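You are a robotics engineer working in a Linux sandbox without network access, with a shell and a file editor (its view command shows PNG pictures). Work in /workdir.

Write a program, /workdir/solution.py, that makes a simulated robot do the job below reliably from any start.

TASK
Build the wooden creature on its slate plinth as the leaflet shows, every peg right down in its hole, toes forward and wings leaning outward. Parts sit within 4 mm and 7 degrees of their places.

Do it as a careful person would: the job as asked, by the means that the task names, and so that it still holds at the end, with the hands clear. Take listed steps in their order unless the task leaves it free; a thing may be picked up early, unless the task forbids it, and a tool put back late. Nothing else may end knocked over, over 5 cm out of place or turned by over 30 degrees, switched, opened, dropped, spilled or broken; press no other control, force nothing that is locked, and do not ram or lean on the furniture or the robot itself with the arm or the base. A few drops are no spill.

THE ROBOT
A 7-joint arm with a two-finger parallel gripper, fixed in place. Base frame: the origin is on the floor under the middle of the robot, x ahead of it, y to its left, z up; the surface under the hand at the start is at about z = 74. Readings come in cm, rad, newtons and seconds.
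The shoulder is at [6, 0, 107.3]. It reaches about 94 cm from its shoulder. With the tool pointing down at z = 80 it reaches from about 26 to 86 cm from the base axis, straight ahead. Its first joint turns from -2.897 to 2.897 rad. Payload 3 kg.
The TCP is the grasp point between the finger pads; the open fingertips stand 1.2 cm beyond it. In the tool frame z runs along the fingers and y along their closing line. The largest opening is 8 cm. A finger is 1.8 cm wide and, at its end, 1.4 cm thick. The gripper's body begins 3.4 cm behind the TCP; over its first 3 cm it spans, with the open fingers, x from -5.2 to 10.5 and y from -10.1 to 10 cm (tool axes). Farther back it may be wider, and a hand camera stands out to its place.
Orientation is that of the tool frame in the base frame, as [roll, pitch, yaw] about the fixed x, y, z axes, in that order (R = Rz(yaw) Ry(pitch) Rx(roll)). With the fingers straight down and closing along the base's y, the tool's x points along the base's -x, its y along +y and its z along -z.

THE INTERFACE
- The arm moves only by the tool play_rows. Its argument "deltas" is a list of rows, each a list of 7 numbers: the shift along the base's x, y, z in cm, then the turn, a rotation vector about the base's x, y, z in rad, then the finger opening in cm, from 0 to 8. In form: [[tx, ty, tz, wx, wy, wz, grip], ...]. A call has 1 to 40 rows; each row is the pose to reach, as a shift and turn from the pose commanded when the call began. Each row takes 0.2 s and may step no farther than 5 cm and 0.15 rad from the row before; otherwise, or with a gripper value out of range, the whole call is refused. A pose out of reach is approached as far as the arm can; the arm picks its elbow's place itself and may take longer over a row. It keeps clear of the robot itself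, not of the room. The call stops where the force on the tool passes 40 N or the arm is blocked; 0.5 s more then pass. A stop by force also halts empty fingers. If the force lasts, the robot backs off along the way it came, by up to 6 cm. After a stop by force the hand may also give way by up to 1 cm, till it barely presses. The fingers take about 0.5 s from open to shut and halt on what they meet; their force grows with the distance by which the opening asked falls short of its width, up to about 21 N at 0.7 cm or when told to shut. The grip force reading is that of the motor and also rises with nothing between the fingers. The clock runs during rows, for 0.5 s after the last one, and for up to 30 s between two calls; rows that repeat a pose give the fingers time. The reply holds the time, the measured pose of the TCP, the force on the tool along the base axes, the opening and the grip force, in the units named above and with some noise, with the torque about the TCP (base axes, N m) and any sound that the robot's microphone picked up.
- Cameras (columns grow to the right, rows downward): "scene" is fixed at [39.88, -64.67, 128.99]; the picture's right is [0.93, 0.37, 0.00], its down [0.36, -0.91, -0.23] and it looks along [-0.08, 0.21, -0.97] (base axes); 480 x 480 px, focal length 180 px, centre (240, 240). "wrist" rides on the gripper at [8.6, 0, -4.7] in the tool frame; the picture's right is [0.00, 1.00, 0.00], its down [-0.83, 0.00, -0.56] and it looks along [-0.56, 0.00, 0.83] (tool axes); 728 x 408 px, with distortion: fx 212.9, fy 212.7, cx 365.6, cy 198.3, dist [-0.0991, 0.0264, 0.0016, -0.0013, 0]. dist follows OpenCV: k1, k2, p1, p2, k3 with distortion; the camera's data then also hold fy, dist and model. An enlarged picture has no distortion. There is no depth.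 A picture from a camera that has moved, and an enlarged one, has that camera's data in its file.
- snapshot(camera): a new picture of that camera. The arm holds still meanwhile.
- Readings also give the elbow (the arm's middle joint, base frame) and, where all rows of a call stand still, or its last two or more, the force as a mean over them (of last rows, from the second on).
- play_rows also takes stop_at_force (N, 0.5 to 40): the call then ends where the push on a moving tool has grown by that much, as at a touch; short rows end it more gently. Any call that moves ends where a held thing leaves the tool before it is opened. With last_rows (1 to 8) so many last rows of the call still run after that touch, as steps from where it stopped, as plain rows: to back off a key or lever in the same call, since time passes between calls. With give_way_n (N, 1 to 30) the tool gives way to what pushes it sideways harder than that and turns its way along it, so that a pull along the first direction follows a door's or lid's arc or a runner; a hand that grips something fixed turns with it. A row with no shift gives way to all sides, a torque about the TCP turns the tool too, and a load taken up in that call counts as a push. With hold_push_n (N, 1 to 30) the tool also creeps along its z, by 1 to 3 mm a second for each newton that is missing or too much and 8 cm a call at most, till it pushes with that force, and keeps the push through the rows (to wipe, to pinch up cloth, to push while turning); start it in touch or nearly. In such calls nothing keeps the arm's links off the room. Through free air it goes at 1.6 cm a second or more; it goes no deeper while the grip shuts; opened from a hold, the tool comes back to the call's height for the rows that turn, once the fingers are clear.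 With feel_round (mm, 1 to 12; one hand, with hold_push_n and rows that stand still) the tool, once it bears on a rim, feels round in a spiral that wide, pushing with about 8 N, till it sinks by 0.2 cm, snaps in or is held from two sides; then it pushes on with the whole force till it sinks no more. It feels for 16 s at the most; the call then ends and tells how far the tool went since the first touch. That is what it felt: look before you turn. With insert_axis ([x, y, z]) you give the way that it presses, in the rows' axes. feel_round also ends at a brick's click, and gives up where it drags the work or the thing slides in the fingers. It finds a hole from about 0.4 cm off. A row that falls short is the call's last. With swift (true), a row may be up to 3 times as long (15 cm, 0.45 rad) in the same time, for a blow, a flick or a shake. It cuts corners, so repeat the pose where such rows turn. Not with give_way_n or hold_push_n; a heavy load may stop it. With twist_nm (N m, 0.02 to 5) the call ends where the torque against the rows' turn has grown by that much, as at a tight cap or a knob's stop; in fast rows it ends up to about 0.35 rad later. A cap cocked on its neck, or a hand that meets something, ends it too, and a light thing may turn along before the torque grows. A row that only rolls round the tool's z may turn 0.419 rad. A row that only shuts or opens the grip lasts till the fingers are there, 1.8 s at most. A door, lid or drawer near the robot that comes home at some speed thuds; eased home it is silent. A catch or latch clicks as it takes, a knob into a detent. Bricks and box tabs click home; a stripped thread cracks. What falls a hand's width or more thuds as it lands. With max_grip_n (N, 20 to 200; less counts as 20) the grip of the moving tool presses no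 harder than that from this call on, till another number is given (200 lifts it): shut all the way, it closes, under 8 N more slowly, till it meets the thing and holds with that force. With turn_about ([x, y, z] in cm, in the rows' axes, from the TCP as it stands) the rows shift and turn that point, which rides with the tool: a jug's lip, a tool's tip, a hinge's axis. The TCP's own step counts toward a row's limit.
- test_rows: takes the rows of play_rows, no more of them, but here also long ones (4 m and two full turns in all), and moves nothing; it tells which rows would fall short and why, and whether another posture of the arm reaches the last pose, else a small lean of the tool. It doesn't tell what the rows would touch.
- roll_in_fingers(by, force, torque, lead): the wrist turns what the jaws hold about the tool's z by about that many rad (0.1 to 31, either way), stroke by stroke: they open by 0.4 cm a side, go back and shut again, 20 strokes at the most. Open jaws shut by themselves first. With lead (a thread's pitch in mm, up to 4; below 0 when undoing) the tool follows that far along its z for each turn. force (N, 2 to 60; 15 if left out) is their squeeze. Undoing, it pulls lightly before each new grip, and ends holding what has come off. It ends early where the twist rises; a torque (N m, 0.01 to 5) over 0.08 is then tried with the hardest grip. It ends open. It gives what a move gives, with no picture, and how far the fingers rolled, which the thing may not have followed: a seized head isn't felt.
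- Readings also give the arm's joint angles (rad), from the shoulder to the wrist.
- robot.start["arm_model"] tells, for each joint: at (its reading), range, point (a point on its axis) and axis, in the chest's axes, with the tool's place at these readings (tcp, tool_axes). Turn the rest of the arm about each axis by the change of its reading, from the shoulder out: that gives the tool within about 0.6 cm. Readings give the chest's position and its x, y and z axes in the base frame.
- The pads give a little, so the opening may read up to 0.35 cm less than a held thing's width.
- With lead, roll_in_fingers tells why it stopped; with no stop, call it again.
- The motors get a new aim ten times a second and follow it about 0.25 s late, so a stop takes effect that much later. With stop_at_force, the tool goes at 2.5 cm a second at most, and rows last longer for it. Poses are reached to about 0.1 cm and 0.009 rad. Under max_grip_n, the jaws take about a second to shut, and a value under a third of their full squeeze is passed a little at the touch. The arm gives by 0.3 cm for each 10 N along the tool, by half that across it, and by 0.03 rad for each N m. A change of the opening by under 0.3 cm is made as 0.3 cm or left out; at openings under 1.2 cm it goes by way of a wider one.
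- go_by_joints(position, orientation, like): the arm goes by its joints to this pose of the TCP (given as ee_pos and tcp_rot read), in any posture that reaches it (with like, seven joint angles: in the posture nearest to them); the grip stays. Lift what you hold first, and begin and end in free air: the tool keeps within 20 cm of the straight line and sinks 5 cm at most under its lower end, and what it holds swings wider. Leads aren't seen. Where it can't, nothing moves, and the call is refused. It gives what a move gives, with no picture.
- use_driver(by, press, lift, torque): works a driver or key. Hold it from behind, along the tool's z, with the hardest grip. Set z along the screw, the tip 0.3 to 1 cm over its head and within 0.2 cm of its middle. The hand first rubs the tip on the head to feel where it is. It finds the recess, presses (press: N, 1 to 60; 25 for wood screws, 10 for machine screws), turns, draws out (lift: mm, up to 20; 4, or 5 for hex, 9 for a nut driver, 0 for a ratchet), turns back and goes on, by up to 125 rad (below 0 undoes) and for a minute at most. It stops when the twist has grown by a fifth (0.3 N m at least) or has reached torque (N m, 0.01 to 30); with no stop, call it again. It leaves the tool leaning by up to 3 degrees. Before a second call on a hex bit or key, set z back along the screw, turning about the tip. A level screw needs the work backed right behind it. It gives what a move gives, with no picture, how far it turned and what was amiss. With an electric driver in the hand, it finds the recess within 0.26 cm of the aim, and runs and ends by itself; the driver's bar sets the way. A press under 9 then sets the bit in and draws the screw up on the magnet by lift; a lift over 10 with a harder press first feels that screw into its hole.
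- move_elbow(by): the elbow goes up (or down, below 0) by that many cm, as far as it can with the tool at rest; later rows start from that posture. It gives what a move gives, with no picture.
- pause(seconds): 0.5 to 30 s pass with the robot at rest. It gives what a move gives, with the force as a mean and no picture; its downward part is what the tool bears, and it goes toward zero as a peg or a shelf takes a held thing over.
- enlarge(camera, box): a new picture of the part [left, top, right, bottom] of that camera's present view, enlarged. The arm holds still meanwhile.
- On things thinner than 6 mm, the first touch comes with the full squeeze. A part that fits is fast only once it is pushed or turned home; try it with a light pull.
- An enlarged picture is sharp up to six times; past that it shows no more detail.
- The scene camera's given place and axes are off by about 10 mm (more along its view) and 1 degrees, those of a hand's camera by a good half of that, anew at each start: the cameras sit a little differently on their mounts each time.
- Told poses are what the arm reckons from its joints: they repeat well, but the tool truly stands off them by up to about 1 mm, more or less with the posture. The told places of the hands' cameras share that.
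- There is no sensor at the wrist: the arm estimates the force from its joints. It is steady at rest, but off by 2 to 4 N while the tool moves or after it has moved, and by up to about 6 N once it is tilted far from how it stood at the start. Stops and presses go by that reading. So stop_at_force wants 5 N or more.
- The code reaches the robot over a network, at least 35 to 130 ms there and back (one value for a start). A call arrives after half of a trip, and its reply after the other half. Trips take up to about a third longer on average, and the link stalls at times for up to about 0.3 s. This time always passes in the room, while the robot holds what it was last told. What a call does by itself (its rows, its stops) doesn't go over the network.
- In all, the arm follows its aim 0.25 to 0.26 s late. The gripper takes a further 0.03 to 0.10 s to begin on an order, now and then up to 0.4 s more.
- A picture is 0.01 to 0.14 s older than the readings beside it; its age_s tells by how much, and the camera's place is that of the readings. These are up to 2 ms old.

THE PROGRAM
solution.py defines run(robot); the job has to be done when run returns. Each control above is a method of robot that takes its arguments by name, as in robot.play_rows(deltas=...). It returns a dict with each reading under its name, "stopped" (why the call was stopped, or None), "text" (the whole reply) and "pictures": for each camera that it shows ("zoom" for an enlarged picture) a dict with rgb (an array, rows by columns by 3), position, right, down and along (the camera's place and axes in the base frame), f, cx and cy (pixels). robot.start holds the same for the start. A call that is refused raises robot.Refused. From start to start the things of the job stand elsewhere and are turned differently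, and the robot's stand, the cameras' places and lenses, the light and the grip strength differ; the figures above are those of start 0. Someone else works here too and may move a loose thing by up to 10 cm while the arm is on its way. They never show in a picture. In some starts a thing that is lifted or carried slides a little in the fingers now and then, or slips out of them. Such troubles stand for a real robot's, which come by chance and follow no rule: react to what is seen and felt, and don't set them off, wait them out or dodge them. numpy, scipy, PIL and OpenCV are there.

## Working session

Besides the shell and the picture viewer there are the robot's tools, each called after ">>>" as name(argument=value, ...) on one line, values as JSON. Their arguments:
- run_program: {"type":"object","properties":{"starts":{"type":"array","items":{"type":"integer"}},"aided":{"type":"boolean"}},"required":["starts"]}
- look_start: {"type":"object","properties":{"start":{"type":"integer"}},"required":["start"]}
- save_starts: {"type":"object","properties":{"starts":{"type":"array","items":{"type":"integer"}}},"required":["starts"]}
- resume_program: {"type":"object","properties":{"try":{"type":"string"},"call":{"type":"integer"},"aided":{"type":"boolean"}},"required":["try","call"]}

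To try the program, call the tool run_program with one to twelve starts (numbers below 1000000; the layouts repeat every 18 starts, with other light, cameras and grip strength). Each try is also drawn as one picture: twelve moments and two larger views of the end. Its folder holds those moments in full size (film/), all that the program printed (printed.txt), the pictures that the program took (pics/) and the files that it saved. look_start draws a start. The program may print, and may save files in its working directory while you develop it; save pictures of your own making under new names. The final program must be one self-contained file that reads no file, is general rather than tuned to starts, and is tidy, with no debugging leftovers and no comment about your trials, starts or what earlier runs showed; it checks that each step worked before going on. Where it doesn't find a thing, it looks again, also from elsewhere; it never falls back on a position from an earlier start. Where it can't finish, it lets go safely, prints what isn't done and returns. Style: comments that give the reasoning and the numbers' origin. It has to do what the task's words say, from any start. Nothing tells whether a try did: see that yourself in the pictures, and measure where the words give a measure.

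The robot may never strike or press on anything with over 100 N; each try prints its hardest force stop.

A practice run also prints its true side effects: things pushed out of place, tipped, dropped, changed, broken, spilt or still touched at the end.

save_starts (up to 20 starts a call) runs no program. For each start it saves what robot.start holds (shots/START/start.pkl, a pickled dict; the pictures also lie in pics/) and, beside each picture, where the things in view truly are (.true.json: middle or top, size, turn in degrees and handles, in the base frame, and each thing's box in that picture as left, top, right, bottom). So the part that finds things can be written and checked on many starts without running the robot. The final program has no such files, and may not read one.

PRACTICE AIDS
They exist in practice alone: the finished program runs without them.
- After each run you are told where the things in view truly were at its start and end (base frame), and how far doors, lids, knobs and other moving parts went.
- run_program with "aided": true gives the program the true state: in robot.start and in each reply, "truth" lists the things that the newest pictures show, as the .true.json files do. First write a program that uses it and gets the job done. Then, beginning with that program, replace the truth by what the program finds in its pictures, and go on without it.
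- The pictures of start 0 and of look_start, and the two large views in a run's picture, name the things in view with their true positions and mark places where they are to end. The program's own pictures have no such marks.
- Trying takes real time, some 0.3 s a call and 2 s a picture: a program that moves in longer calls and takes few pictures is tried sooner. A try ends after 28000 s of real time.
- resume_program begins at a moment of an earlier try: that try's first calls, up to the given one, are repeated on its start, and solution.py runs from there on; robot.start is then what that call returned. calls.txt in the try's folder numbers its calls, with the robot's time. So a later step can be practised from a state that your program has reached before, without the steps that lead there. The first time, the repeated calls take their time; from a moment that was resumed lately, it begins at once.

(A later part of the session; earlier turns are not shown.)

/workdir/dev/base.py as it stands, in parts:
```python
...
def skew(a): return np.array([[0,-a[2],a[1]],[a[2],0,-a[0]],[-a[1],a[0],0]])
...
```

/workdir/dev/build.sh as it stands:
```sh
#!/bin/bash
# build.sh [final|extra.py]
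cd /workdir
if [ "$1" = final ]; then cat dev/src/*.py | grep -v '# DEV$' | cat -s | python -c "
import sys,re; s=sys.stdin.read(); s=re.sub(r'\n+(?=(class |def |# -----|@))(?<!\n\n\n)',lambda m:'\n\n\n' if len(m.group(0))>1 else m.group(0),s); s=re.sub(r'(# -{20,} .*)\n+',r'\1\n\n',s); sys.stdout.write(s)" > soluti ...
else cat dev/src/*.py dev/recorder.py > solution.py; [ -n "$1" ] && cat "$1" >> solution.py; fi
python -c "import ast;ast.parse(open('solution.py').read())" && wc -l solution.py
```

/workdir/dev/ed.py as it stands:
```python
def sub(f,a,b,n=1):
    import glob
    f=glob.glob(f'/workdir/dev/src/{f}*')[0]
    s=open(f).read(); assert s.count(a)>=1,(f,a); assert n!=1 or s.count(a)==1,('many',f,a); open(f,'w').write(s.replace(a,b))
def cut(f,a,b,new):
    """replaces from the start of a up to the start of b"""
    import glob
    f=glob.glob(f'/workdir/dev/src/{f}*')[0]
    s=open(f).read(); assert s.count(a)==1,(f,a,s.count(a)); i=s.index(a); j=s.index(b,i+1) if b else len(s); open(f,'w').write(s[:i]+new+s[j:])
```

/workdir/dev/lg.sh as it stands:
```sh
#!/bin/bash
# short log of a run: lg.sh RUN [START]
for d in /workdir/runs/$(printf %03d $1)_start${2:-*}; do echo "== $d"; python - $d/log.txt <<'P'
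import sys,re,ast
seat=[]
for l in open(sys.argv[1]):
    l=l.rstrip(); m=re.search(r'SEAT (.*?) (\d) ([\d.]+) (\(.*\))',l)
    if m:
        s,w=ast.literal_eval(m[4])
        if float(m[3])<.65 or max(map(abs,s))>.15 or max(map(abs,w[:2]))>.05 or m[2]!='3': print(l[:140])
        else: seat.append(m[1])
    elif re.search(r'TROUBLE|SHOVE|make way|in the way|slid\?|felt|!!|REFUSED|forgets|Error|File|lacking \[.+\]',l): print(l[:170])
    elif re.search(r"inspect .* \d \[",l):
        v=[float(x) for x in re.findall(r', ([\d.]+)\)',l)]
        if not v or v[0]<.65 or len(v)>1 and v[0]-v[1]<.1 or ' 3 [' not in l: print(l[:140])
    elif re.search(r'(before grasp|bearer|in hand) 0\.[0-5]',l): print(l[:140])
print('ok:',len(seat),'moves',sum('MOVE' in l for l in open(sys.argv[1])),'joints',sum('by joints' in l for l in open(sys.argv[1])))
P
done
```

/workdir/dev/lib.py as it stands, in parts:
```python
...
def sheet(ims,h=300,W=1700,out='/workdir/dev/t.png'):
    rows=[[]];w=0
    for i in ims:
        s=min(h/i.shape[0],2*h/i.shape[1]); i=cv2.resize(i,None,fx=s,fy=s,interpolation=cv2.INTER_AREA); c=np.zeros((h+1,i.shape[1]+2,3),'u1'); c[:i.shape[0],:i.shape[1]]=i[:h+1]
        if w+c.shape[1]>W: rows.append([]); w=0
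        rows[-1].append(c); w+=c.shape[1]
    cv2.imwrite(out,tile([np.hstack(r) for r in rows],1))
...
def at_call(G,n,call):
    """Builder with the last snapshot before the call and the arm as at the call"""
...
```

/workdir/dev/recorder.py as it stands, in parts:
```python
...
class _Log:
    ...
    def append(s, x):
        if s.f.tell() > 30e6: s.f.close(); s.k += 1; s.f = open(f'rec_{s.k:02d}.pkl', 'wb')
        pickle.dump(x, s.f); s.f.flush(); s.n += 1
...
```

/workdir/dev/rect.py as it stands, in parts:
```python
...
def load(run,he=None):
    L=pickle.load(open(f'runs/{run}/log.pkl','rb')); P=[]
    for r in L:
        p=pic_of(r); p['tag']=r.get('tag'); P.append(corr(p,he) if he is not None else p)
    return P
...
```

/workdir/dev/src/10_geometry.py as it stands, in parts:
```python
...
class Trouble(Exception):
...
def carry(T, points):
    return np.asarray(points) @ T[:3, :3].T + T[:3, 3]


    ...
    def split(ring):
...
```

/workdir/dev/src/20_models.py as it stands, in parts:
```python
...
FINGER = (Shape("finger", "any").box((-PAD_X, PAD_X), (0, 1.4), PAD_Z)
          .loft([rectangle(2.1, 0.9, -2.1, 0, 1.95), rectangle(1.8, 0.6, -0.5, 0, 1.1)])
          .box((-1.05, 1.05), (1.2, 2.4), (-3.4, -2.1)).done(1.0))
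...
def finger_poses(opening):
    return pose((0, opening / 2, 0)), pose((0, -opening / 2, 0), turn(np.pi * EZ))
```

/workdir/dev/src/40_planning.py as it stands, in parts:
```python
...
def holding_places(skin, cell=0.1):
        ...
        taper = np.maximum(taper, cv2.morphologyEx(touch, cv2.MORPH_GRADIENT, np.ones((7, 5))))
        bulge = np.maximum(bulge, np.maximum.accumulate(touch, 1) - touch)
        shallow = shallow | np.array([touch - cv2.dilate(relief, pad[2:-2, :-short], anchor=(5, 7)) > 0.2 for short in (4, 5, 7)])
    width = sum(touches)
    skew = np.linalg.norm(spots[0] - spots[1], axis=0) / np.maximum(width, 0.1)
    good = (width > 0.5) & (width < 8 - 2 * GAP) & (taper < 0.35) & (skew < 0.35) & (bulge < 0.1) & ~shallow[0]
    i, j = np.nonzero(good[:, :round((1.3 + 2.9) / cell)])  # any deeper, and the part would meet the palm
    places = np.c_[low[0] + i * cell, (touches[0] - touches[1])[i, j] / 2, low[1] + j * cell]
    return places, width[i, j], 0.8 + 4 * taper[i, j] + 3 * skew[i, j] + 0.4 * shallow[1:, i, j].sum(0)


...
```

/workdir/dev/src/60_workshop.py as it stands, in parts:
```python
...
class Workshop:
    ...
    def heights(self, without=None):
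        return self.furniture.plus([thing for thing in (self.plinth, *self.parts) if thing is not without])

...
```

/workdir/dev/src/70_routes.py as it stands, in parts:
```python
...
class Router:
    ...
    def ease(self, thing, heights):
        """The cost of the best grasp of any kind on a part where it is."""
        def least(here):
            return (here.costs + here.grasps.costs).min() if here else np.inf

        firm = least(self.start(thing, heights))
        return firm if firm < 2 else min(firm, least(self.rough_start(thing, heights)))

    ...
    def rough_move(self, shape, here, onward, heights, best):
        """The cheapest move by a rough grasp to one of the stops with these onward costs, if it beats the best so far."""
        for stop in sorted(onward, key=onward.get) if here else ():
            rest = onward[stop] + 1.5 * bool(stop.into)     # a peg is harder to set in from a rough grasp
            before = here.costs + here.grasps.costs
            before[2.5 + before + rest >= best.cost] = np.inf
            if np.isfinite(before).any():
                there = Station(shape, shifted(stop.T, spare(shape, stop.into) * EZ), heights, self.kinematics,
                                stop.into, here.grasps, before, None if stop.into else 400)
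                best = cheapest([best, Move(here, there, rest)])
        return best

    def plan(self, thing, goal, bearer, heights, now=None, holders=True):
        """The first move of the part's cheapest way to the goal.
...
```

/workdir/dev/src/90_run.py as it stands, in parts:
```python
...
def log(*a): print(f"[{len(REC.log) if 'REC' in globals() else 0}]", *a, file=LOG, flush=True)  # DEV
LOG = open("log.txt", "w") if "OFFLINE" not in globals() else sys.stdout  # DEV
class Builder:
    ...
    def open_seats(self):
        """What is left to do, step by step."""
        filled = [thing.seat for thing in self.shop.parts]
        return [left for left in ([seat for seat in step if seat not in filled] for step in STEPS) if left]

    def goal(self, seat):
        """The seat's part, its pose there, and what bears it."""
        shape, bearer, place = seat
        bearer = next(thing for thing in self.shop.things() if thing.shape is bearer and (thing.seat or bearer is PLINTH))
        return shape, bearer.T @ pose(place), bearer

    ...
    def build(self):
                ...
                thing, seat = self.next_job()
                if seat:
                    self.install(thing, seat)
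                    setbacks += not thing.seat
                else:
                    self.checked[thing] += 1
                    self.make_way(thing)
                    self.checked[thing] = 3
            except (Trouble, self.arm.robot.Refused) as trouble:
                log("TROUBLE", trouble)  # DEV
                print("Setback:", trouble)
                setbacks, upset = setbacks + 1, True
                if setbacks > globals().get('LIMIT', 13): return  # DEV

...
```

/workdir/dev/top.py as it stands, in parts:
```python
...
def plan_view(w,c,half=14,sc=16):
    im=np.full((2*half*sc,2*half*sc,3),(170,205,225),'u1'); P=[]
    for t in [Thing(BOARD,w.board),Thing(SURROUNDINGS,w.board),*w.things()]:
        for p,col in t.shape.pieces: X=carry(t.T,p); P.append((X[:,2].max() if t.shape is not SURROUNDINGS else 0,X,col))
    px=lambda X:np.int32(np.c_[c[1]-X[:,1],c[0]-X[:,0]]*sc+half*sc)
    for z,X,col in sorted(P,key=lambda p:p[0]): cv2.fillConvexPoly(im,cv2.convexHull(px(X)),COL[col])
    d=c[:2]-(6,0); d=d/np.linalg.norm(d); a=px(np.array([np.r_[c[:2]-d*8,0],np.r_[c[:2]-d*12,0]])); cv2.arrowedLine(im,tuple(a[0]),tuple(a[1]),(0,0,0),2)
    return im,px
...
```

```bash
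cd /workdir/dev && cat > p1.py <<'E'
# p1.py RUN:START:CALL:name ... : plan as at that call (snapshot state)
from top import *
import lib,time
lib.load_rec_full=lib.load_rec; lib.load_rec=lambda d,first=False: lib.load_rec_full(d,True) if first else []
ims=[]
for a in sys.argv[1:]:
    r,s,c,name=a.split(':'); b=at_call(G,f'{r}:{s}',int(c)); w=b.shop
    for t in [t for t in w.parts if t.shape.name==name and not t.seat]:
        seat=[s for s in b.open_seats()[0] if s[0] is t.shape][0]; _,goal,bearer=b.goal(seat); H=w.heights(without=t)
        t0=time.time(); m=b.router.plan(t,goal,bearer,H); print(a,m.dev,'risk',round(m.risk,1),'ease',round(b.router.ease(t,H),1),round(time.time()-t0))
        im,px=plan_view(w,t.middle,10,14)
        for F in finger_poses(m.width): cv2.polylines(im,[cv2.convexHull(px(carry(t.T@m.on_part@F,FINGER.pieces[0][0])))],True,(0,0,255))
        ims.append(im)
sheet(ims,h=280)
E
export OMP_NUM_THREADS=1; A=("37:52:814:right wing" "37:60:687:right wing" "37:53:659:left wing" "37:53:714:left wing"); python p1.py "${A[@]}"; cp t.png t1.png
cat > /tmp/e.py <<'E'
from ed import *
sub('40','''    return places, width[i, j], 0.8 + 4 * taper[i, j] + 3 * skew[i, j] + 0.4 * shallow[1:, i, j].sum(0)
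''','''    flaws = 4 * taper[i, j] + 3 * skew[i, j] + 0.4 * shallow[1:, i, j].sum(0)
    return places, width[i, j], 0.8 + flaws + 2 * np.maximum(flaws - 1, 0)      # friction makes up for small flaws
''')
E
PYTHONPATH=. python /tmp/e.py;  python p1.py "${A[@]}"; cat > stack.py <<'E'
import cv2,numpy as np,sys
a=[cv2.imread(f) for f in sys.argv[1:]]; W=max(x.shape[1] for x in a); cv2.imwrite('t.png',np.vstack([np.pad(x,((0,6),(0,W-x.shape[1]),(0,0))) for x in a]))
E
python stack.py t1.png t.png
```

```text
37:52:814:right wing 13.4 p-1 w6.1 g2.4 t46/45 c0.9/0.6 holder risk 3.3 ease 1.5 7
37:60:687:right wing 11.9 p-1 w1.9 g2.4 t10/10 c0.8/0.2 table risk 3.3 ease 3.0 6
37:53:659:left wing 14.6 p-1 w5.1 g2.6 t46/58 c1.6/1.9 holder risk 4.2 ease 1.9 8
37:53:714:left wing 17.1 p-1 w4.6 g2.2 t23/24 c0.5/0.3 table risk 2.7 ease 2.7 7
37:52:814:right wing 13.7 p-1 w4.3 g1.1 t47/43 c2.5/0.6 holder risk 3.6 ease 1.5 8
37:60:687:right wing 12.1 p-1 w1.9 g2.7 t10/10 c0.8/0.2 table risk 3.5 ease 3.5 7
37:53:659:left wing 15.9 p-1 w5.1 g3.9 t46/58 c1.6/1.9 holder risk 5.6 ease 1.9 8
37:53:714:left wing 17.3 p-1 w4.6 g1.8 t12/13 c1.2/0.2 table risk 3.0 ease 2.9 6
```

View /workdir/dev/t.png

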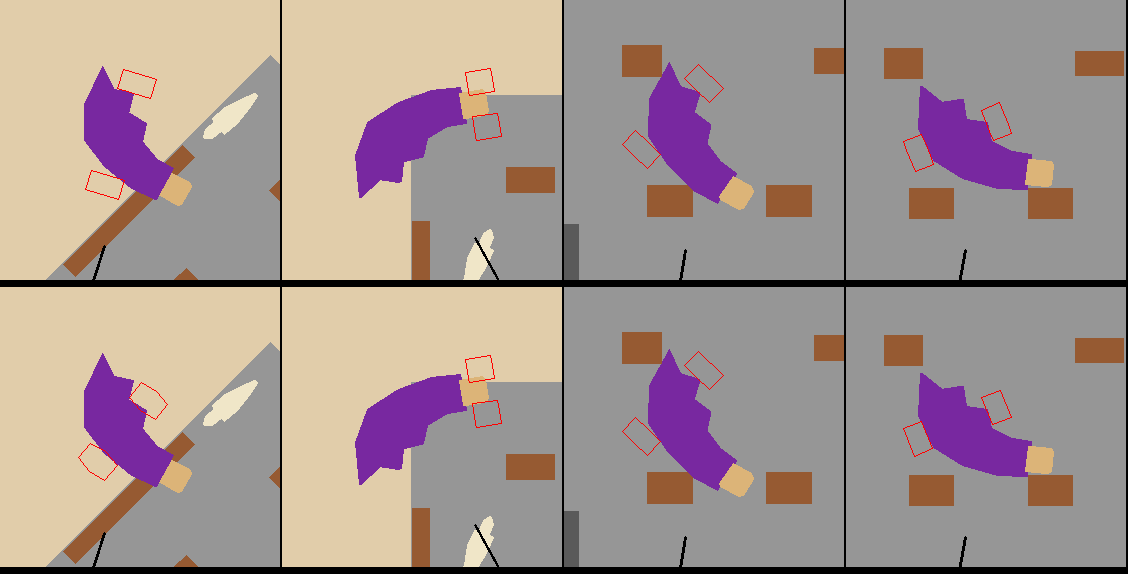

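```bash
cd /workdir/dev && cat > /tmp/e.py <<'E'
from ed import *
sub('70','''            rest = onward[stop] + 1.5 * bool(stop.into)     # a peg is harder to set in from a rough grasp
''','''            rest = onward[stop] + bool(stop.into) * (here.grasps.costs + 0.3)       # its flaws tell again when a peg is set in
''')
sub('90','''            except (Trouble, self.arm.robot.Refused) as trouble:
                log("TROUBLE", trouble)  # DEV
''','''            except (Trouble, self.arm.robot.Refused, ValueError, cv2.error) as trouble:      # the last two: a picture or fit was useless
                log("TROUBLE", trouble)  # DEV
                isinstance(trouble, Trouble) or traceback.print_exc(file=LOG)  # DEV
''')
E
PYTHONPATH=. python /tmp/e.py; export OMP_NUM_THREADS=1; python p1.py "37:52:814:right wing" "37:53:659:left wing"; sed -i 's/|slid\\?|felt/|TAKEN|felt/' lg.sh; cd ..; dev/build.sh
```

```text
37:52:814:right wing 13.6 p-1 w4.3 g1.1 t47/43 c2.5/0.6 holder risk 3.6 ease 1.5 7
37:53:659:left wing 16.3 p2 w2.6 g1.4 t16/8 c0.8/0.1 table risk 2.1 ease 1.9 7
2658 solution.py
```

>>> run_program(starts=[70,72,74,76,77,82])

```text
start 70: the program ran to its end; ended at 1412 s after 1072 calls; force stops 0; side effects: none; picture: runs/038_start70/film.png
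truly, at the start (base frame, cm): slim front leg middle [44.9, -58.6, 75.3], turned 120.0 degrees; slim front leg middle [69.0, -45.1, 75.3], turned -110.0 degrees; big hind leg middle [54.0, -49.4, 78.0], turned -125.0 degrees; big hind leg middle [41.8, -50.5, 78.0], turned 45.0 degrees; creature body middle [22.9, -56.3, 77.1], turned -135.0 degrees; creature neck middle [77.7, -35.0, 75.8], turned 21.0 degrees; plumed tail middle [39.7, -66.4, 79.7], turned -135.0 degrees; red crest middle [21.1, -70.8, 77.1], turned -135.0 degrees; left wing middle [28.6, -73.0, 76.0], turned -139.0 degrees; right wing middle [76.0, -23.2, 75.6], turned -29.0 degrees; yellow ruff middle [55.5, -23.7, 75.9], turned -135.0 degrees; creature head middle [37.3, -13.5, 75.7], turned 22.0 degrees; cream horn middle [64.5, -16.4, 75.3], turned 161.0 degrees; cream horn middle [77.6, -29.7, 75.3], turned 37.0 degrees; slate plinth middle [39.2, -43.5, 75.9], turned -135.0 degrees; model parts board middle [44.5, -48.8, 75.2], turned -135.0 degrees
truly, at the end (base frame, cm): creature body middle [39.2, -43.5, 84.3], turned -135.0 degrees; creature neck middle [42.8, -40.0, 88.5], turned -135.0 degrees; plumed tail middle [33.8, -48.9, 90.0], turned -135.0 degrees; red crest middle [38.7, -44.0, 87.5], turned -136.0 degrees; orange crest middle [37.2, -45.5, 87.0], turned -135.0 degrees; left wing middle [36.8, -42.0, 89.8], turned -135.0 degrees; right wing middle [40.8, -46.0, 89.8], turned -135.0 degrees; yellow ruff middle [43.4, -39.3, 90.4], turned -135.0 degrees; creature head middle [44.5, -38.3, 92.4], turned -135.0 degrees; cream horn middle [44.0, -40.3, 95.3], turned 173.0 degrees; cream horn middle [42.5, -38.8, 95.3], turned -1.0 degrees; slate plinth middle [39.2,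 -43.5, 75.9], turned -135.0 degrees; model parts board middle [44.6, -48.8, 75.2], turned -135.0 degrees; creature leaflet middle [67.5, -64.7, 87.3], turned -135.0 degrees
Setback: the arm finds no way in
The creature is built.
wall 1401 cpu 141 MB 356

start 72: the program ran to its end; ended at 1342 s after 1028 calls; force stops 0; side effects: none; picture: runs/038_start72/film.png
truly, at the start (base frame, cm): slim front leg middle [61.7, -46.9, 75.3], turned 62.0 degrees; slim front leg middle [72.5, -28.6, 75.3], turned -36.0 degrees; big hind leg middle [44.8, -51.7, 78.0], turned -11.0 degrees; big hind leg middle [53.5, -51.5, 78.0], turned -81.0 degrees; creature body middle [26.5, -52.7, 77.1], turned -135.0 degrees; creature neck middle [73.5, -20.5, 75.8], turned 63.0 degrees; plumed tail middle [43.2, -62.8, 79.7], turned -135.0 degrees; left wing middle [28.5, -69.9, 74.9], turned 63.0 degrees; right wing middle [82.0, -24.4, 75.1], turned 143.0 degrees; yellow ruff middle [59.0, -20.2, 75.9], turned -135.0 degrees; creature head middle [35.6, -12.4, 75.7], turned -110.0 degrees; cream horn middle [41.0, -25.5, 74.7], turned -20.0 degrees; cream horn middle [64.1, -33.2, 75.3], turned -168.0 degrees; slate plinth middle [42.8, -40.0, 75.9], turned -135.0 degrees
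truly, at the end (base frame, cm): creature body middle [42.7, -40.0, 84.3], turned -135.0 degrees; creature neck middle [46.3, -36.4, 88.5], turned -135.0 degrees; plumed tail middle [37.4, -45.5, 90.0], turned -135.0 degrees; red crest middle [42.2, -40.5, 87.5], turned -135.0 degrees; orange crest middle [40.7, -42.1, 87.0], turned -135.0 degrees; left wing middle [40.3, -38.5, 89.8], turned -135.0 degrees; right wing middle [44.3, -42.5, 89.8], turned -135.0 degrees; yellow ruff middle [47.0, -35.7, 90.4], turned -135.0 degrees; creature head middle [48.0, -34.7, 92.4], turned -135.0 degrees; cream horn middle [46.1, -35.2, 95.3], turned -66.0 degrees; cream horn middle [47.6, -36.6, 95.3], turned -78.0 degrees; slate plinth middle [42.8, -40.0, 75.9], turned -135.0 degrees; model parts board middle [48.1, -45.3, 75.2], turned -135.0 degrees; creature leaflet middle [71.0, -61.1, 87.3], turned -135.0 degrees
Setback: the neck is no longer where it was
The creature is built.
wall 1349 cpu 152 MB 386

start 74: the program ran to its end; ended at 1517 s after 1145 calls; force stops 0; side effects: none; picture: runs/038_start74/film.png
truly, at the start (base frame, cm): slim front leg middle [65.4, 10.1, 75.3], turned 0.0 degrees; slim front leg middle [66.0, 37.8, 75.3], turned -135.0 degrees; big hind leg middle [68.2, 1.3, 78.0], turned -101.0 degrees; big hind leg middle [71.9, -4.0, 78.0], turned 75.0 degrees; creature body middle [56.0, -8.5, 77.1], turned -90.0 degrees; creature neck middle [73.8, 46.4, 75.8], turned -49.0 degrees; plumed tail middle [75.0, -3.8, 79.7], turned -90.0 degrees; red crest middle [65.0, -20.1, 77.1], turned -90.0 degrees; left wing middle [79.9, -12.1, 74.6], turned -168.0 degrees; right wing middle [77.7, 36.7, 75.1], turned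 130.0 degrees; yellow ruff middle [56.0, 37.5, 75.9], turned -90.0 degrees; creature head middle [60.5, 26.8, 76.3], turned -78.0 degrees; cream horn middle [50.4, 38.2, 75.1], turned 103.0 degrees; cream horn middle [67.5, 30.5, 75.3], turned -41.0 degrees; folded red t-shirt middle [60.0, -41.5, 77.1], turned -89.0 degrees; folded red t-shirt middle [61.0, -41.1, 75.0], turned -91.0 degrees
truly, at the end (base frame, cm): slim front leg middle [60.0, 16.1, 79.4], turned -90.0 degrees; slim front leg middle [57.0, 16.1, 79.4], turned -90.0 degrees; big hind leg middle [57.0, 8.6, 79.4], turned -90.0 degrees; creature body middle [58.5, 12.0, 84.3], turned -90.0 degrees; creature neck middle [58.5, 17.0, 88.5], turned -90.0 degrees; plumed tail middle [58.5, 4.3, 90.0], turned -90.0 degrees; red crest middle [58.5, 11.2, 87.5], turned -90.0 degrees; orange crest middle [58.5, 9.1, 87.0], turned -91.0 degrees; left wing middle [55.7, 11.3, 89.8], turned -90.0 degrees; right wing middle [61.3, 11.3, 89.8], turned -90.0 degrees; yellow ruff middle [58.5, 18.0, 90.4], turned -90.0 degrees; creature head middle [58.5, 19.4, 92.4], turned -90.0 degrees; cream horn middle [59.5, 17.8, 95.3], turned -161.0 degrees; cream horn middle [57.5, 17.7, 95.3], turned -80.0 degrees; slate plinth middle [58.5, 12.0, 75.9], turned -90.0 degrees; model parts board middle [66.0, 12.0, 75.2], turned -90.0 degrees
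Setback: the arm was stopped on its way (stopped in row 20: the held thing left the tool; the commanded pose is now the measured one)
Setback: the left wing slipped out of the fingers
The creature is built.
wall 1540 cpu 189 MB 341

start 76: the program ran to its end; ended at 1203 s after 888 calls; force stops 0; side effects: none; picture: runs/038_start76/film.png
truly, at the start (base frame, cm): slim front leg middle [70.9, -1.2, 75.3], turned -178.0 degrees; slim front leg middle [76.7, 10.9, 75.3], turned 24.0 degrees; big hind leg middle [80.7, -22.6, 78.0], turned 84.0 degrees; big hind leg middle [78.1, -0.7, 78.0], turned 79.0 degrees; creature body middle [56.0, -28.5, 77.1], turned -90.0 degrees; creature neck middle [67.4, 26.4, 75.8], turned 68.0 degrees; plumed tail middle [75.0, -23.8, 79.7], turned -90.0 degrees; red crest middle [65.0, -40.1, 77.1], turned -90.0 degrees; orange crest middle [56.0, -40.5, 76.6], turned -90.0 degrees; left wing middle [82.4, -31.5, 74.7], turned 179.0 degrees; right wing middle [80.6, 21.9, 75.1], turned -4.0 degrees; yellow ruff middle [56.0, 17.5, 75.9], turned -90.0 degrees; creature head middle [55.0, 9.5, 76.3], turned -169.0 degrees; cream horn middle [51.7, 24.8, 75.3], turned -55.0 degrees; cream horn middle [71.6, 15.9, 75.3], turned -176.0 degrees; slate plinth middle [58.5, -8.0, 75.9], turned -90.0 degrees
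truly, at the end (base frame, cm): slim front leg middle [57.0, -3.9, 79.4], turned -90.0 degrees; big hind leg middle [57.0, -11.4, 79.4], turned -90.0 degrees; creature body middle [58.5, -8.0, 84.3], turned -90.0 degrees; creature neck middle [58.5, -2.9, 88.5], turned -90.0 degrees; plumed tail middle [58.5, -15.6, 90.0], turned -90.0 degrees; red crest middle [58.6, -8.7, 87.5], turned -90.0 degrees; orange crest middle [58.5, -10.8, 87.0], turned -90.0 degrees; left wing middle [55.7, -8.7, 89.8], turned -90.0 degrees; right wing middle [61.4, -8.6, 89.8], turned -90.0 degrees; yellow ruff middle [58.5, -2.0, 90.4], turned -90.0 degrees; creature head middle [58.6, -0.5, 92.4], turned -90.0 degrees; cream horn middle [57.5, -2.2, 95.3], turned -51.0 degrees; cream horn middle [59.6, -2.2, 95.3], turned -41.0 degrees; slate plinth middle [58.5, -8.0, 75.9], turned -90.0 degrees; model parts board middle [66.0, -8.0, 75.2], turned -90.0 degrees; creature leaflet middle [93.5, -3.0, 87.3], turned -90.0 degrees
The creature is built.
wall 1215 cpu 111 MB 355

start 77: the program ran to its end; ended at 1544 s after 1138 calls; force stops 0; side effects: none; picture: runs/038_start77/film.png
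truly, at the start (base frame, cm): slim front leg middle [79.6, 17.9, 75.3], turned 69.0 degrees; slim front leg middle [70.2, 26.8, 75.3], turned 64.0 degrees; big hind leg middle [79.1, -4.8, 78.0], turned 104.0 degrees; big hind leg middle [73.1, 2.9, 78.0], turned 67.0 degrees; creature body middle [56.0, -18.6, 77.1], turned -90.0 degrees; creature neck middle [61.9, 33.4, 75.8], turned -143.0 degrees; plumed tail middle [75.0, -13.8, 79.7], turned -90.0 degrees; red crest middle [65.0, -30.1, 77.1], turned -90.0 degrees; left wing middle [81.7, -25.1, 74.6], turned -142.0 degrees; right wing middle [79.0, 26.1, 74.8], turned -94.0 degrees; yellow ruff middle [56.0, 27.5, 75.9], turned -90.0 degrees; creature head middle [47.6, 3.7, 75.9], turned 27.0 degrees; cream horn middle [51.1, 22.9, 75.3], turned -43.0 degrees; cream horn middle [63.9, 19.4, 75.3], turned -99.0 degrees; folded red t-shirt middle [60.0, -51.5, 77.1], turned -89.0 degrees; folded red t-shirt middle [61.0, -51.1, 75.0], turned -91.0 degrees
truly, at the end (base frame, cm): slim front leg middle [60.0, 6.1, 79.4], turned -90.0 degrees; slim front leg middle [57.0, 6.1, 79.4], turned -90.0 degrees; big hind leg middle [57.0, -1.5, 79.4], turned -90.0 degrees; creature body middle [58.5, 1.9, 84.3], turned -90.0 degrees; creature neck middle [58.6, 6.9, 88.5], turned -90.0 degrees; plumed tail middle [58.5, -5.8, 90.0], turned -90.0 degrees; red crest middle [58.5, 1.2, 87.5], turned -90.0 degrees; orange crest middle [58.5, -1.0, 87.0], turned -90.0 degrees; left wing middle [55.7, 1.2, 89.8], turned -90.0 degrees; right wing middle [61.3, 1.2, 89.8], turned -90.0 degrees; yellow ruff middle [58.6, 7.9, 90.4], turned -91.0 degrees; creature head middle [58.6, 9.4, 92.4], turned -90.0 degrees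; cream horn middle [59.6, 7.7, 95.3], turned -142.0 degrees; cream horn middle [57.6, 7.7, 95.3], turned 9.0 degrees; slate plinth middle [58.5, 2.0, 75.9], turned -90.0 degrees; model parts board middle [66.0, 2.0, 75.2], turned -90.0 degrees
Setback: the front leg slipped out of the fingers
Setback: the arm can't change its posture
The creature is built.
wall 1518 cpu 157 MB 383

start 82: the program ran to its end; ended at 1268 s after 1006 calls; force stops 0; side effects: none; picture: runs/038_start82/film.png
truly, at the start (base frame, cm): slim front leg middle [73.8, -9.1, 75.3], turned 34.0 degrees; slim front leg middle [71.4, 13.5, 75.3], turned 78.0 degrees; big hind leg middle [67.8, -12.9, 78.0], turned -145.0 degrees; big hind leg middle [69.5, -21.6, 78.0], turned 83.0 degrees; creature body middle [56.0, -28.5, 77.1], turned -90.0 degrees; creature neck middle [64.4, 29.3, 78.1], turned -90.0 degrees; plumed tail middle [75.0, -23.8, 79.7], turned -90.0 degrees; red crest middle [65.0, -40.1, 77.1], turned -90.0 degrees; orange crest middle [56.0, -40.5, 76.6], turned -90.0 degrees; left wing middle [77.1, -33.2, 76.1], turned 97.0 degrees; right wing middle [79.5, 20.9, 74.9], turned -6.0 degrees; yellow ruff middle [56.0, 17.5, 75.9], turned -90.0 degrees; creature head middle [50.1, 6.8, 76.1], turned -69.0 degrees; cream horn middle [59.6, 25.0, 75.3], turned -69.0 degrees; cream horn middle [66.1, 10.7, 75.3], turned -87.0 degrees; slate plinth middle [58.5, -8.0, 75.9], turned -90.0 degrees
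truly, at the end (base frame, cm): creature body middle [58.6, -8.0, 84.3], turned -90.0 degrees; creature neck middle [58.5, -2.9, 88.5], turned -90.0 degrees; plumed tail middle [58.6, -15.6, 90.0], turned -90.0 degrees; red crest middle [58.6, -8.7, 87.5], turned -90.0 degrees; orange crest middle [58.6, -10.8, 87.0], turned -90.0 degrees; left wing middle [55.8, -8.8, 89.8], turned -90.0 degrees; right wing middle [61.4, -8.7, 89.8], turned -90.0 degrees; yellow ruff middle [58.5, -2.0, 90.4], turned -90.0 degrees; creature head middle [58.5, -0.5, 92.4], turned -90.0 degrees; cream horn middle [59.6, -2.2, 95.3], turned -35.0 degrees; cream horn middle [57.5, -2.2, 95.3], turned 51.0 degrees; slate plinth middle [58.6, -8.0, 75.9], turned -90.0 degrees; model parts board middle [66.0, -8.0, 75.2], turned -90.0 degrees; creature leaflet middle [93.2, -1.7, 87.3], turned -90.0 degrees
The creature is built.
wall 1362 cpu 176 MB 349
```

```bash
cd /workdir && cp -r dev/src dev/src_bak_038 && dev/lg.sh 38; grep "MOVE\|SHOVE" runs/038_start82/log.txt | cut -c1-120; grep -n "SURROUNDINGS" -A8 dev/src/20_models.py; python - <<'E'
import json,glob
for s in (10,28):
    for f in glob.glob(f'/workdir/shots/{s}/pics/*.true.json'):
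        d=json.load(open(f)); d=d if isinstance(d,list) else d.get('things',d)
        print(s,[x for x in d if 'leaflet' in str(x)])
E
```

```text
== /workdir/runs/038_start70
[170]   in hand 0.36 ([0.08, -0.02, 0.09], [0.008, -0.002, 0.022]) 2.33
[170]   slid? 0.96 ([0.1, -0.01, 0.13], [0.029, -0.104, -0.031]) TAKEN
[726] TROUBLE the arm finds no way in
[819]   felt ([0.05, 0.09, 0.09], [-0.02, -0.023, 0.023]) [ 0.4 -0.1 -0.4] stopped in row 2: it sank and bears again, or is held from two sides; the commanded pose is now
[1001]   in hand 0.54 ([0.0, -0.02, 0.01], [0.001, 0.001, 0.002]) 1.3
ok: 15 moves 23 joints 10
== /workdir/runs/038_start72
[122]   in hand 0.26 ([0.06, -0.02, 0.03], [0.007, 0.006, -0.005]) 2.28
[122]   slid? 1.0 ([-0.05, -0.01, -0.53], [0.009, 0.028, 0.0]) TAKEN
[295]   felt ([-0.12, -0.08, -0.04], [-0.02, 0.011, -0.009]) [-1.5  0.  13.1]
[521]   before grasp 0.07 ([-0.01, 0.0, -0.02], [-0.0, 0.002, 0.0])
[521] TROUBLE the neck is no longer where it was
[540]   forgets neck [ 73.5 -20.4  75.9]
[572]   in hand 0.24 ([0.08, -0.03, 0.05], [0.007, 0.0, -0.007]) 0.87
[572]   slid? 0.95 ([0.11, -0.01, 1.09], [-0.011, -0.317, -0.003]) TAKEN
[764] SHOVE right wing [ 41.3 -70.9  76.2] [ 41.3 -64.4  76.2] 8 1.2 [[-0.55, 0.226, -0.804, 47.768], [0.835, 0.155, -0.527, -57.636], [0.006, -0.962, -0.274, 76.77]]
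ok: 15 moves 22 joints 7
== /workdir/runs/038_start74
[341]   felt ([-0.06, -0.03, 0.08], [0.0, -0.003, -0.003]) [ 0.9 -0.4 -1.8] stopped in row 2: it sank and bears again, or is held from two sides; the commanded pose is no
[380]     !! heard: thud
[380] TROUBLE the arm was stopped on its way (stopped in row 20: the held thing left the tool; the commanded pose is now the measured one)
[400]   forgets head [60.5 26.8 76.2]
[410] inspect [58.5 12.  82.3] 3 [('orange crest', 0.02)]
[523]   slid? 0.85 ([-0.16, 0.06, -0.08], [0.011, 0.056, -0.011]) TAKEN
[696] TROUBLE the left wing slipped out of the fingers
[745]   in hand 0.42 ([-0.02, -0.08, -0.01], [-0.015, 0.001, -0.036]) 2.85
[745]   slid? 0.93 ([-0.14, 0.25, -0.13], [0.336, -0.106, 0.034]) TAKEN
[895]   slid? 0.91 ([-0.03, -0.04, -0.12], [0.015, 0.096, -0.036]) TAKEN
[902]   felt ([0.06, 0.0, 0.68], [0.057, -0.015, -0.017]) [-1.3 -0.4 -3.8] stopped in row 2: it sank and bears again, or is held from two sides; the commanded pose is now
[903]   in hand 0.34 ([0.03, 0.04, 0.09], [-0.03, 0.011, -0.004]) 4.16
[903]   slid? 0.86 ([-0.11, -0.03, 0.05], [0.034, -0.345, -0.017]) TAKEN
[906]   slid? 0.99 ([0.15, 0.13, 0.15], [-0.032, -0.09, 0.106]) TAKEN
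ok: 15 moves 24 joints 8
== /workdir/runs/038_start76
[531]   in hand 0.4 ([-0.0, -0.05, 0.01], [-0.018, 0.001, 0.003]) 2.81
[531]   slid? 0.96 ([-0.18, 0.13, -0.24], [0.205, 0.037, -0.065]) TAKEN
ok: 15 moves 19 joints 4
== /workdir/runs/038_start77
[205]   slid? 0.83 ([0.08, -0.01, 0.18], [-0.003, 0.088, -0.008]) TAKEN
[209]   felt ([0.02, -0.23, 0.48], [-0.002, -0.004, 0.001]) [-0.6 -0.3  9.5]
[210]   in hand 0.49 ([0.02, -0.02, 0.01], [0.002, 0.0, -0.004]) 2.26
[210]   slid? 0.92 ([0.01, 0.0, -0.72], [0.005, 0.002, -0.002]) TAKEN
[220]   felt ([-0.1, 0.41, -0.17], [0.013, -0.023, -0.006]) [ 0.  -0.2  1.3] stopped in row 2: it sank and bears again, or is held from two sides; the commanded pose is n
[220] TROUBLE the front leg slipped out of the fingers
[829]   slid? 0.93 ([0.07, -0.06, -0.05], [0.03, 0.017, -0.008]) TAKEN
[842]   felt ([-0.24, -0.19, 0.03], [0.0, 0.004, 0.006]) [ 0.6 -0.3  2.2] stopped in row 2: it sank and bears again, or is held from two sides; the commanded pose is now 
[914]     REFUSED go_by_joints it found no way there; nothing moved
[917]     REFUSED go_by_joints it found no way there; nothing moved
[917] TROUBLE the arm can't change its posture
[997] SEAT head 3 0.98 ([0.17, -0.05, -0.05], [-0.005, 0.039, 0.004])
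ok: 14 moves 23 joints 10
== /workdir/runs/038_start82
[67] inspect [ 70.1 -17.   75.6] 3 [('neck', 0.05)]
[76] inspect [64.2 29.2 75.6] 3 [('neck', 0.2), ('neck', 0.9)]
[311]   felt ([-0.01, 0.02, 0.03], [0.007, 0.0, 0.003]) [-0.3  0.1  1. ] stopped in row 2: it sank and bears again, or is held from two sides; the commanded pose is now t
[705]   slid? 0.95 ([0.0, -0.17, -0.27], [-0.242, -0.067, 0.037]) TAKEN
[743]   felt ([-0.08, 0.09, 0.32], [0.008, -0.003, 0.003]) [ 1.5  1.7 -2. ] stopped in row 2: it sank and bears again, or is held from two sides; the commanded pose is no
ok: 15 moves 22 joints 7
[85] MOVE front leg 8.0 p0 w2.4 g0.6 t0/0 c0.2/0.2 table
[113] MOVE front leg 4.4 p0 w2.4 g0.7 t45/45 c0.8/0.5 plinth
[159] MOVE front leg 8.7 p-1 w6.9 g0.9 t12/12 c0.2/0.2 table
[187] MOVE front leg 4.8 p0 w2.4 g0.8 t45/45 c0.8/0.8 plinth
[239] MOVE hind leg 3.0 p2 w1.4 g0.3 t0/0 c0.2/0.1 plinth
[289] MOVE hind leg 3.7 p0 w4.1 g0.7 t15/15 c0.2/0.3 plinth
[333] MOVE body 2.9 p0 w5.6 g0.3 t0/0 c0.1/0.1 plinth
[379] MOVE red crest 3.1 p0 w0.7 g0.3 t0/0 c0.1/0.1 body
[427] MOVE orange crest 3.3 p0 w0.7 g0.5 t0/0 c0.1/0.2 body
[470] MOVE tail 3.8 p0 w1.2 g0.8 t15/15 c0.3/0.3 body
[521] MOVE neck 3.1 p0 w1.0 g0.4 t12/0 c0.2/0.1 body
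[568] MOVE left wing 14.2 p-1 w4.2 g1.2 t11/31 c0.2/0.5 table
[604] MOVE left wing 9.8 p3 w4.2 g1.6 t37/38 c0.5/0.4 holder
[639] MOVE left wing 4.9 p0 w0.6 g1.3 t27/27 c0.6/0.4 body
[690] MOVE right wing 14.7 p-1 w3.2 g2.0 t12/12 c0.2/0.1 table
[724] MOVE right wing 9.9 p3 w4.2 g1.6 t44/31 c0.7/0.3 holder
[762] MOVE right wing 5.0 p1 w0.6 g1.5 t23/22 c0.6/0.3 body
[809] MOVE ruff 3.3 p0 w5.2 g0.5 t0/0 c0.2/0.1 neck
[852] MOVE head 3.5 p0 w3.8 g0.4 t16/0 c0.6/0.1 neck
[896] MOVE horn 5.8 p0 w1.5 g1.1 t10/83 c0.5/1.8 head
[938] MOVE horn 10.2 p-1 w1.4 g1.1 t0/0 c0.4/0.1 table
[963] MOVE horn 6.2 p0 w1.5 g1.1 t10/83 c0.5/2.2 head
167:SURROUNDINGS = (Shape("surroundings", "any")
168-                .loft([rectangle(44, 40, -0.6, 4.7, -45), rectangle(44, 21, 26.5, 4.7, -54.5)])
169-                .box((-90, 90), (-70, -46), (-0.6, 90)).box((-90, -44.5), (-14, 12), (-0.6, 4.5))
170-                .box((-90, -37), (-46, -27.5), (-0.6, 3)).box((48, 90), (-46, -20), (-0.6, 12)).done(10.0))
171-
172-# The gripper in the tool frame; a finger's y starts at its pad's face.
173-PAD_X, PAD_Z, EYE = 0.9, (-0.5, 1.2), (8.6, 0, -4.7)
174-FINGER = (Shape("finger", "any").box((-PAD_X, PAD_X), (0, 1.4), PAD_Z)
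175-          .loft([rectangle(2.1, 0.9, -2.1, 0, 1.95), rectangle(1.8, 0.6, -0.5, 0, 1.1)])
10 []
10 []
28 []
28 []
```

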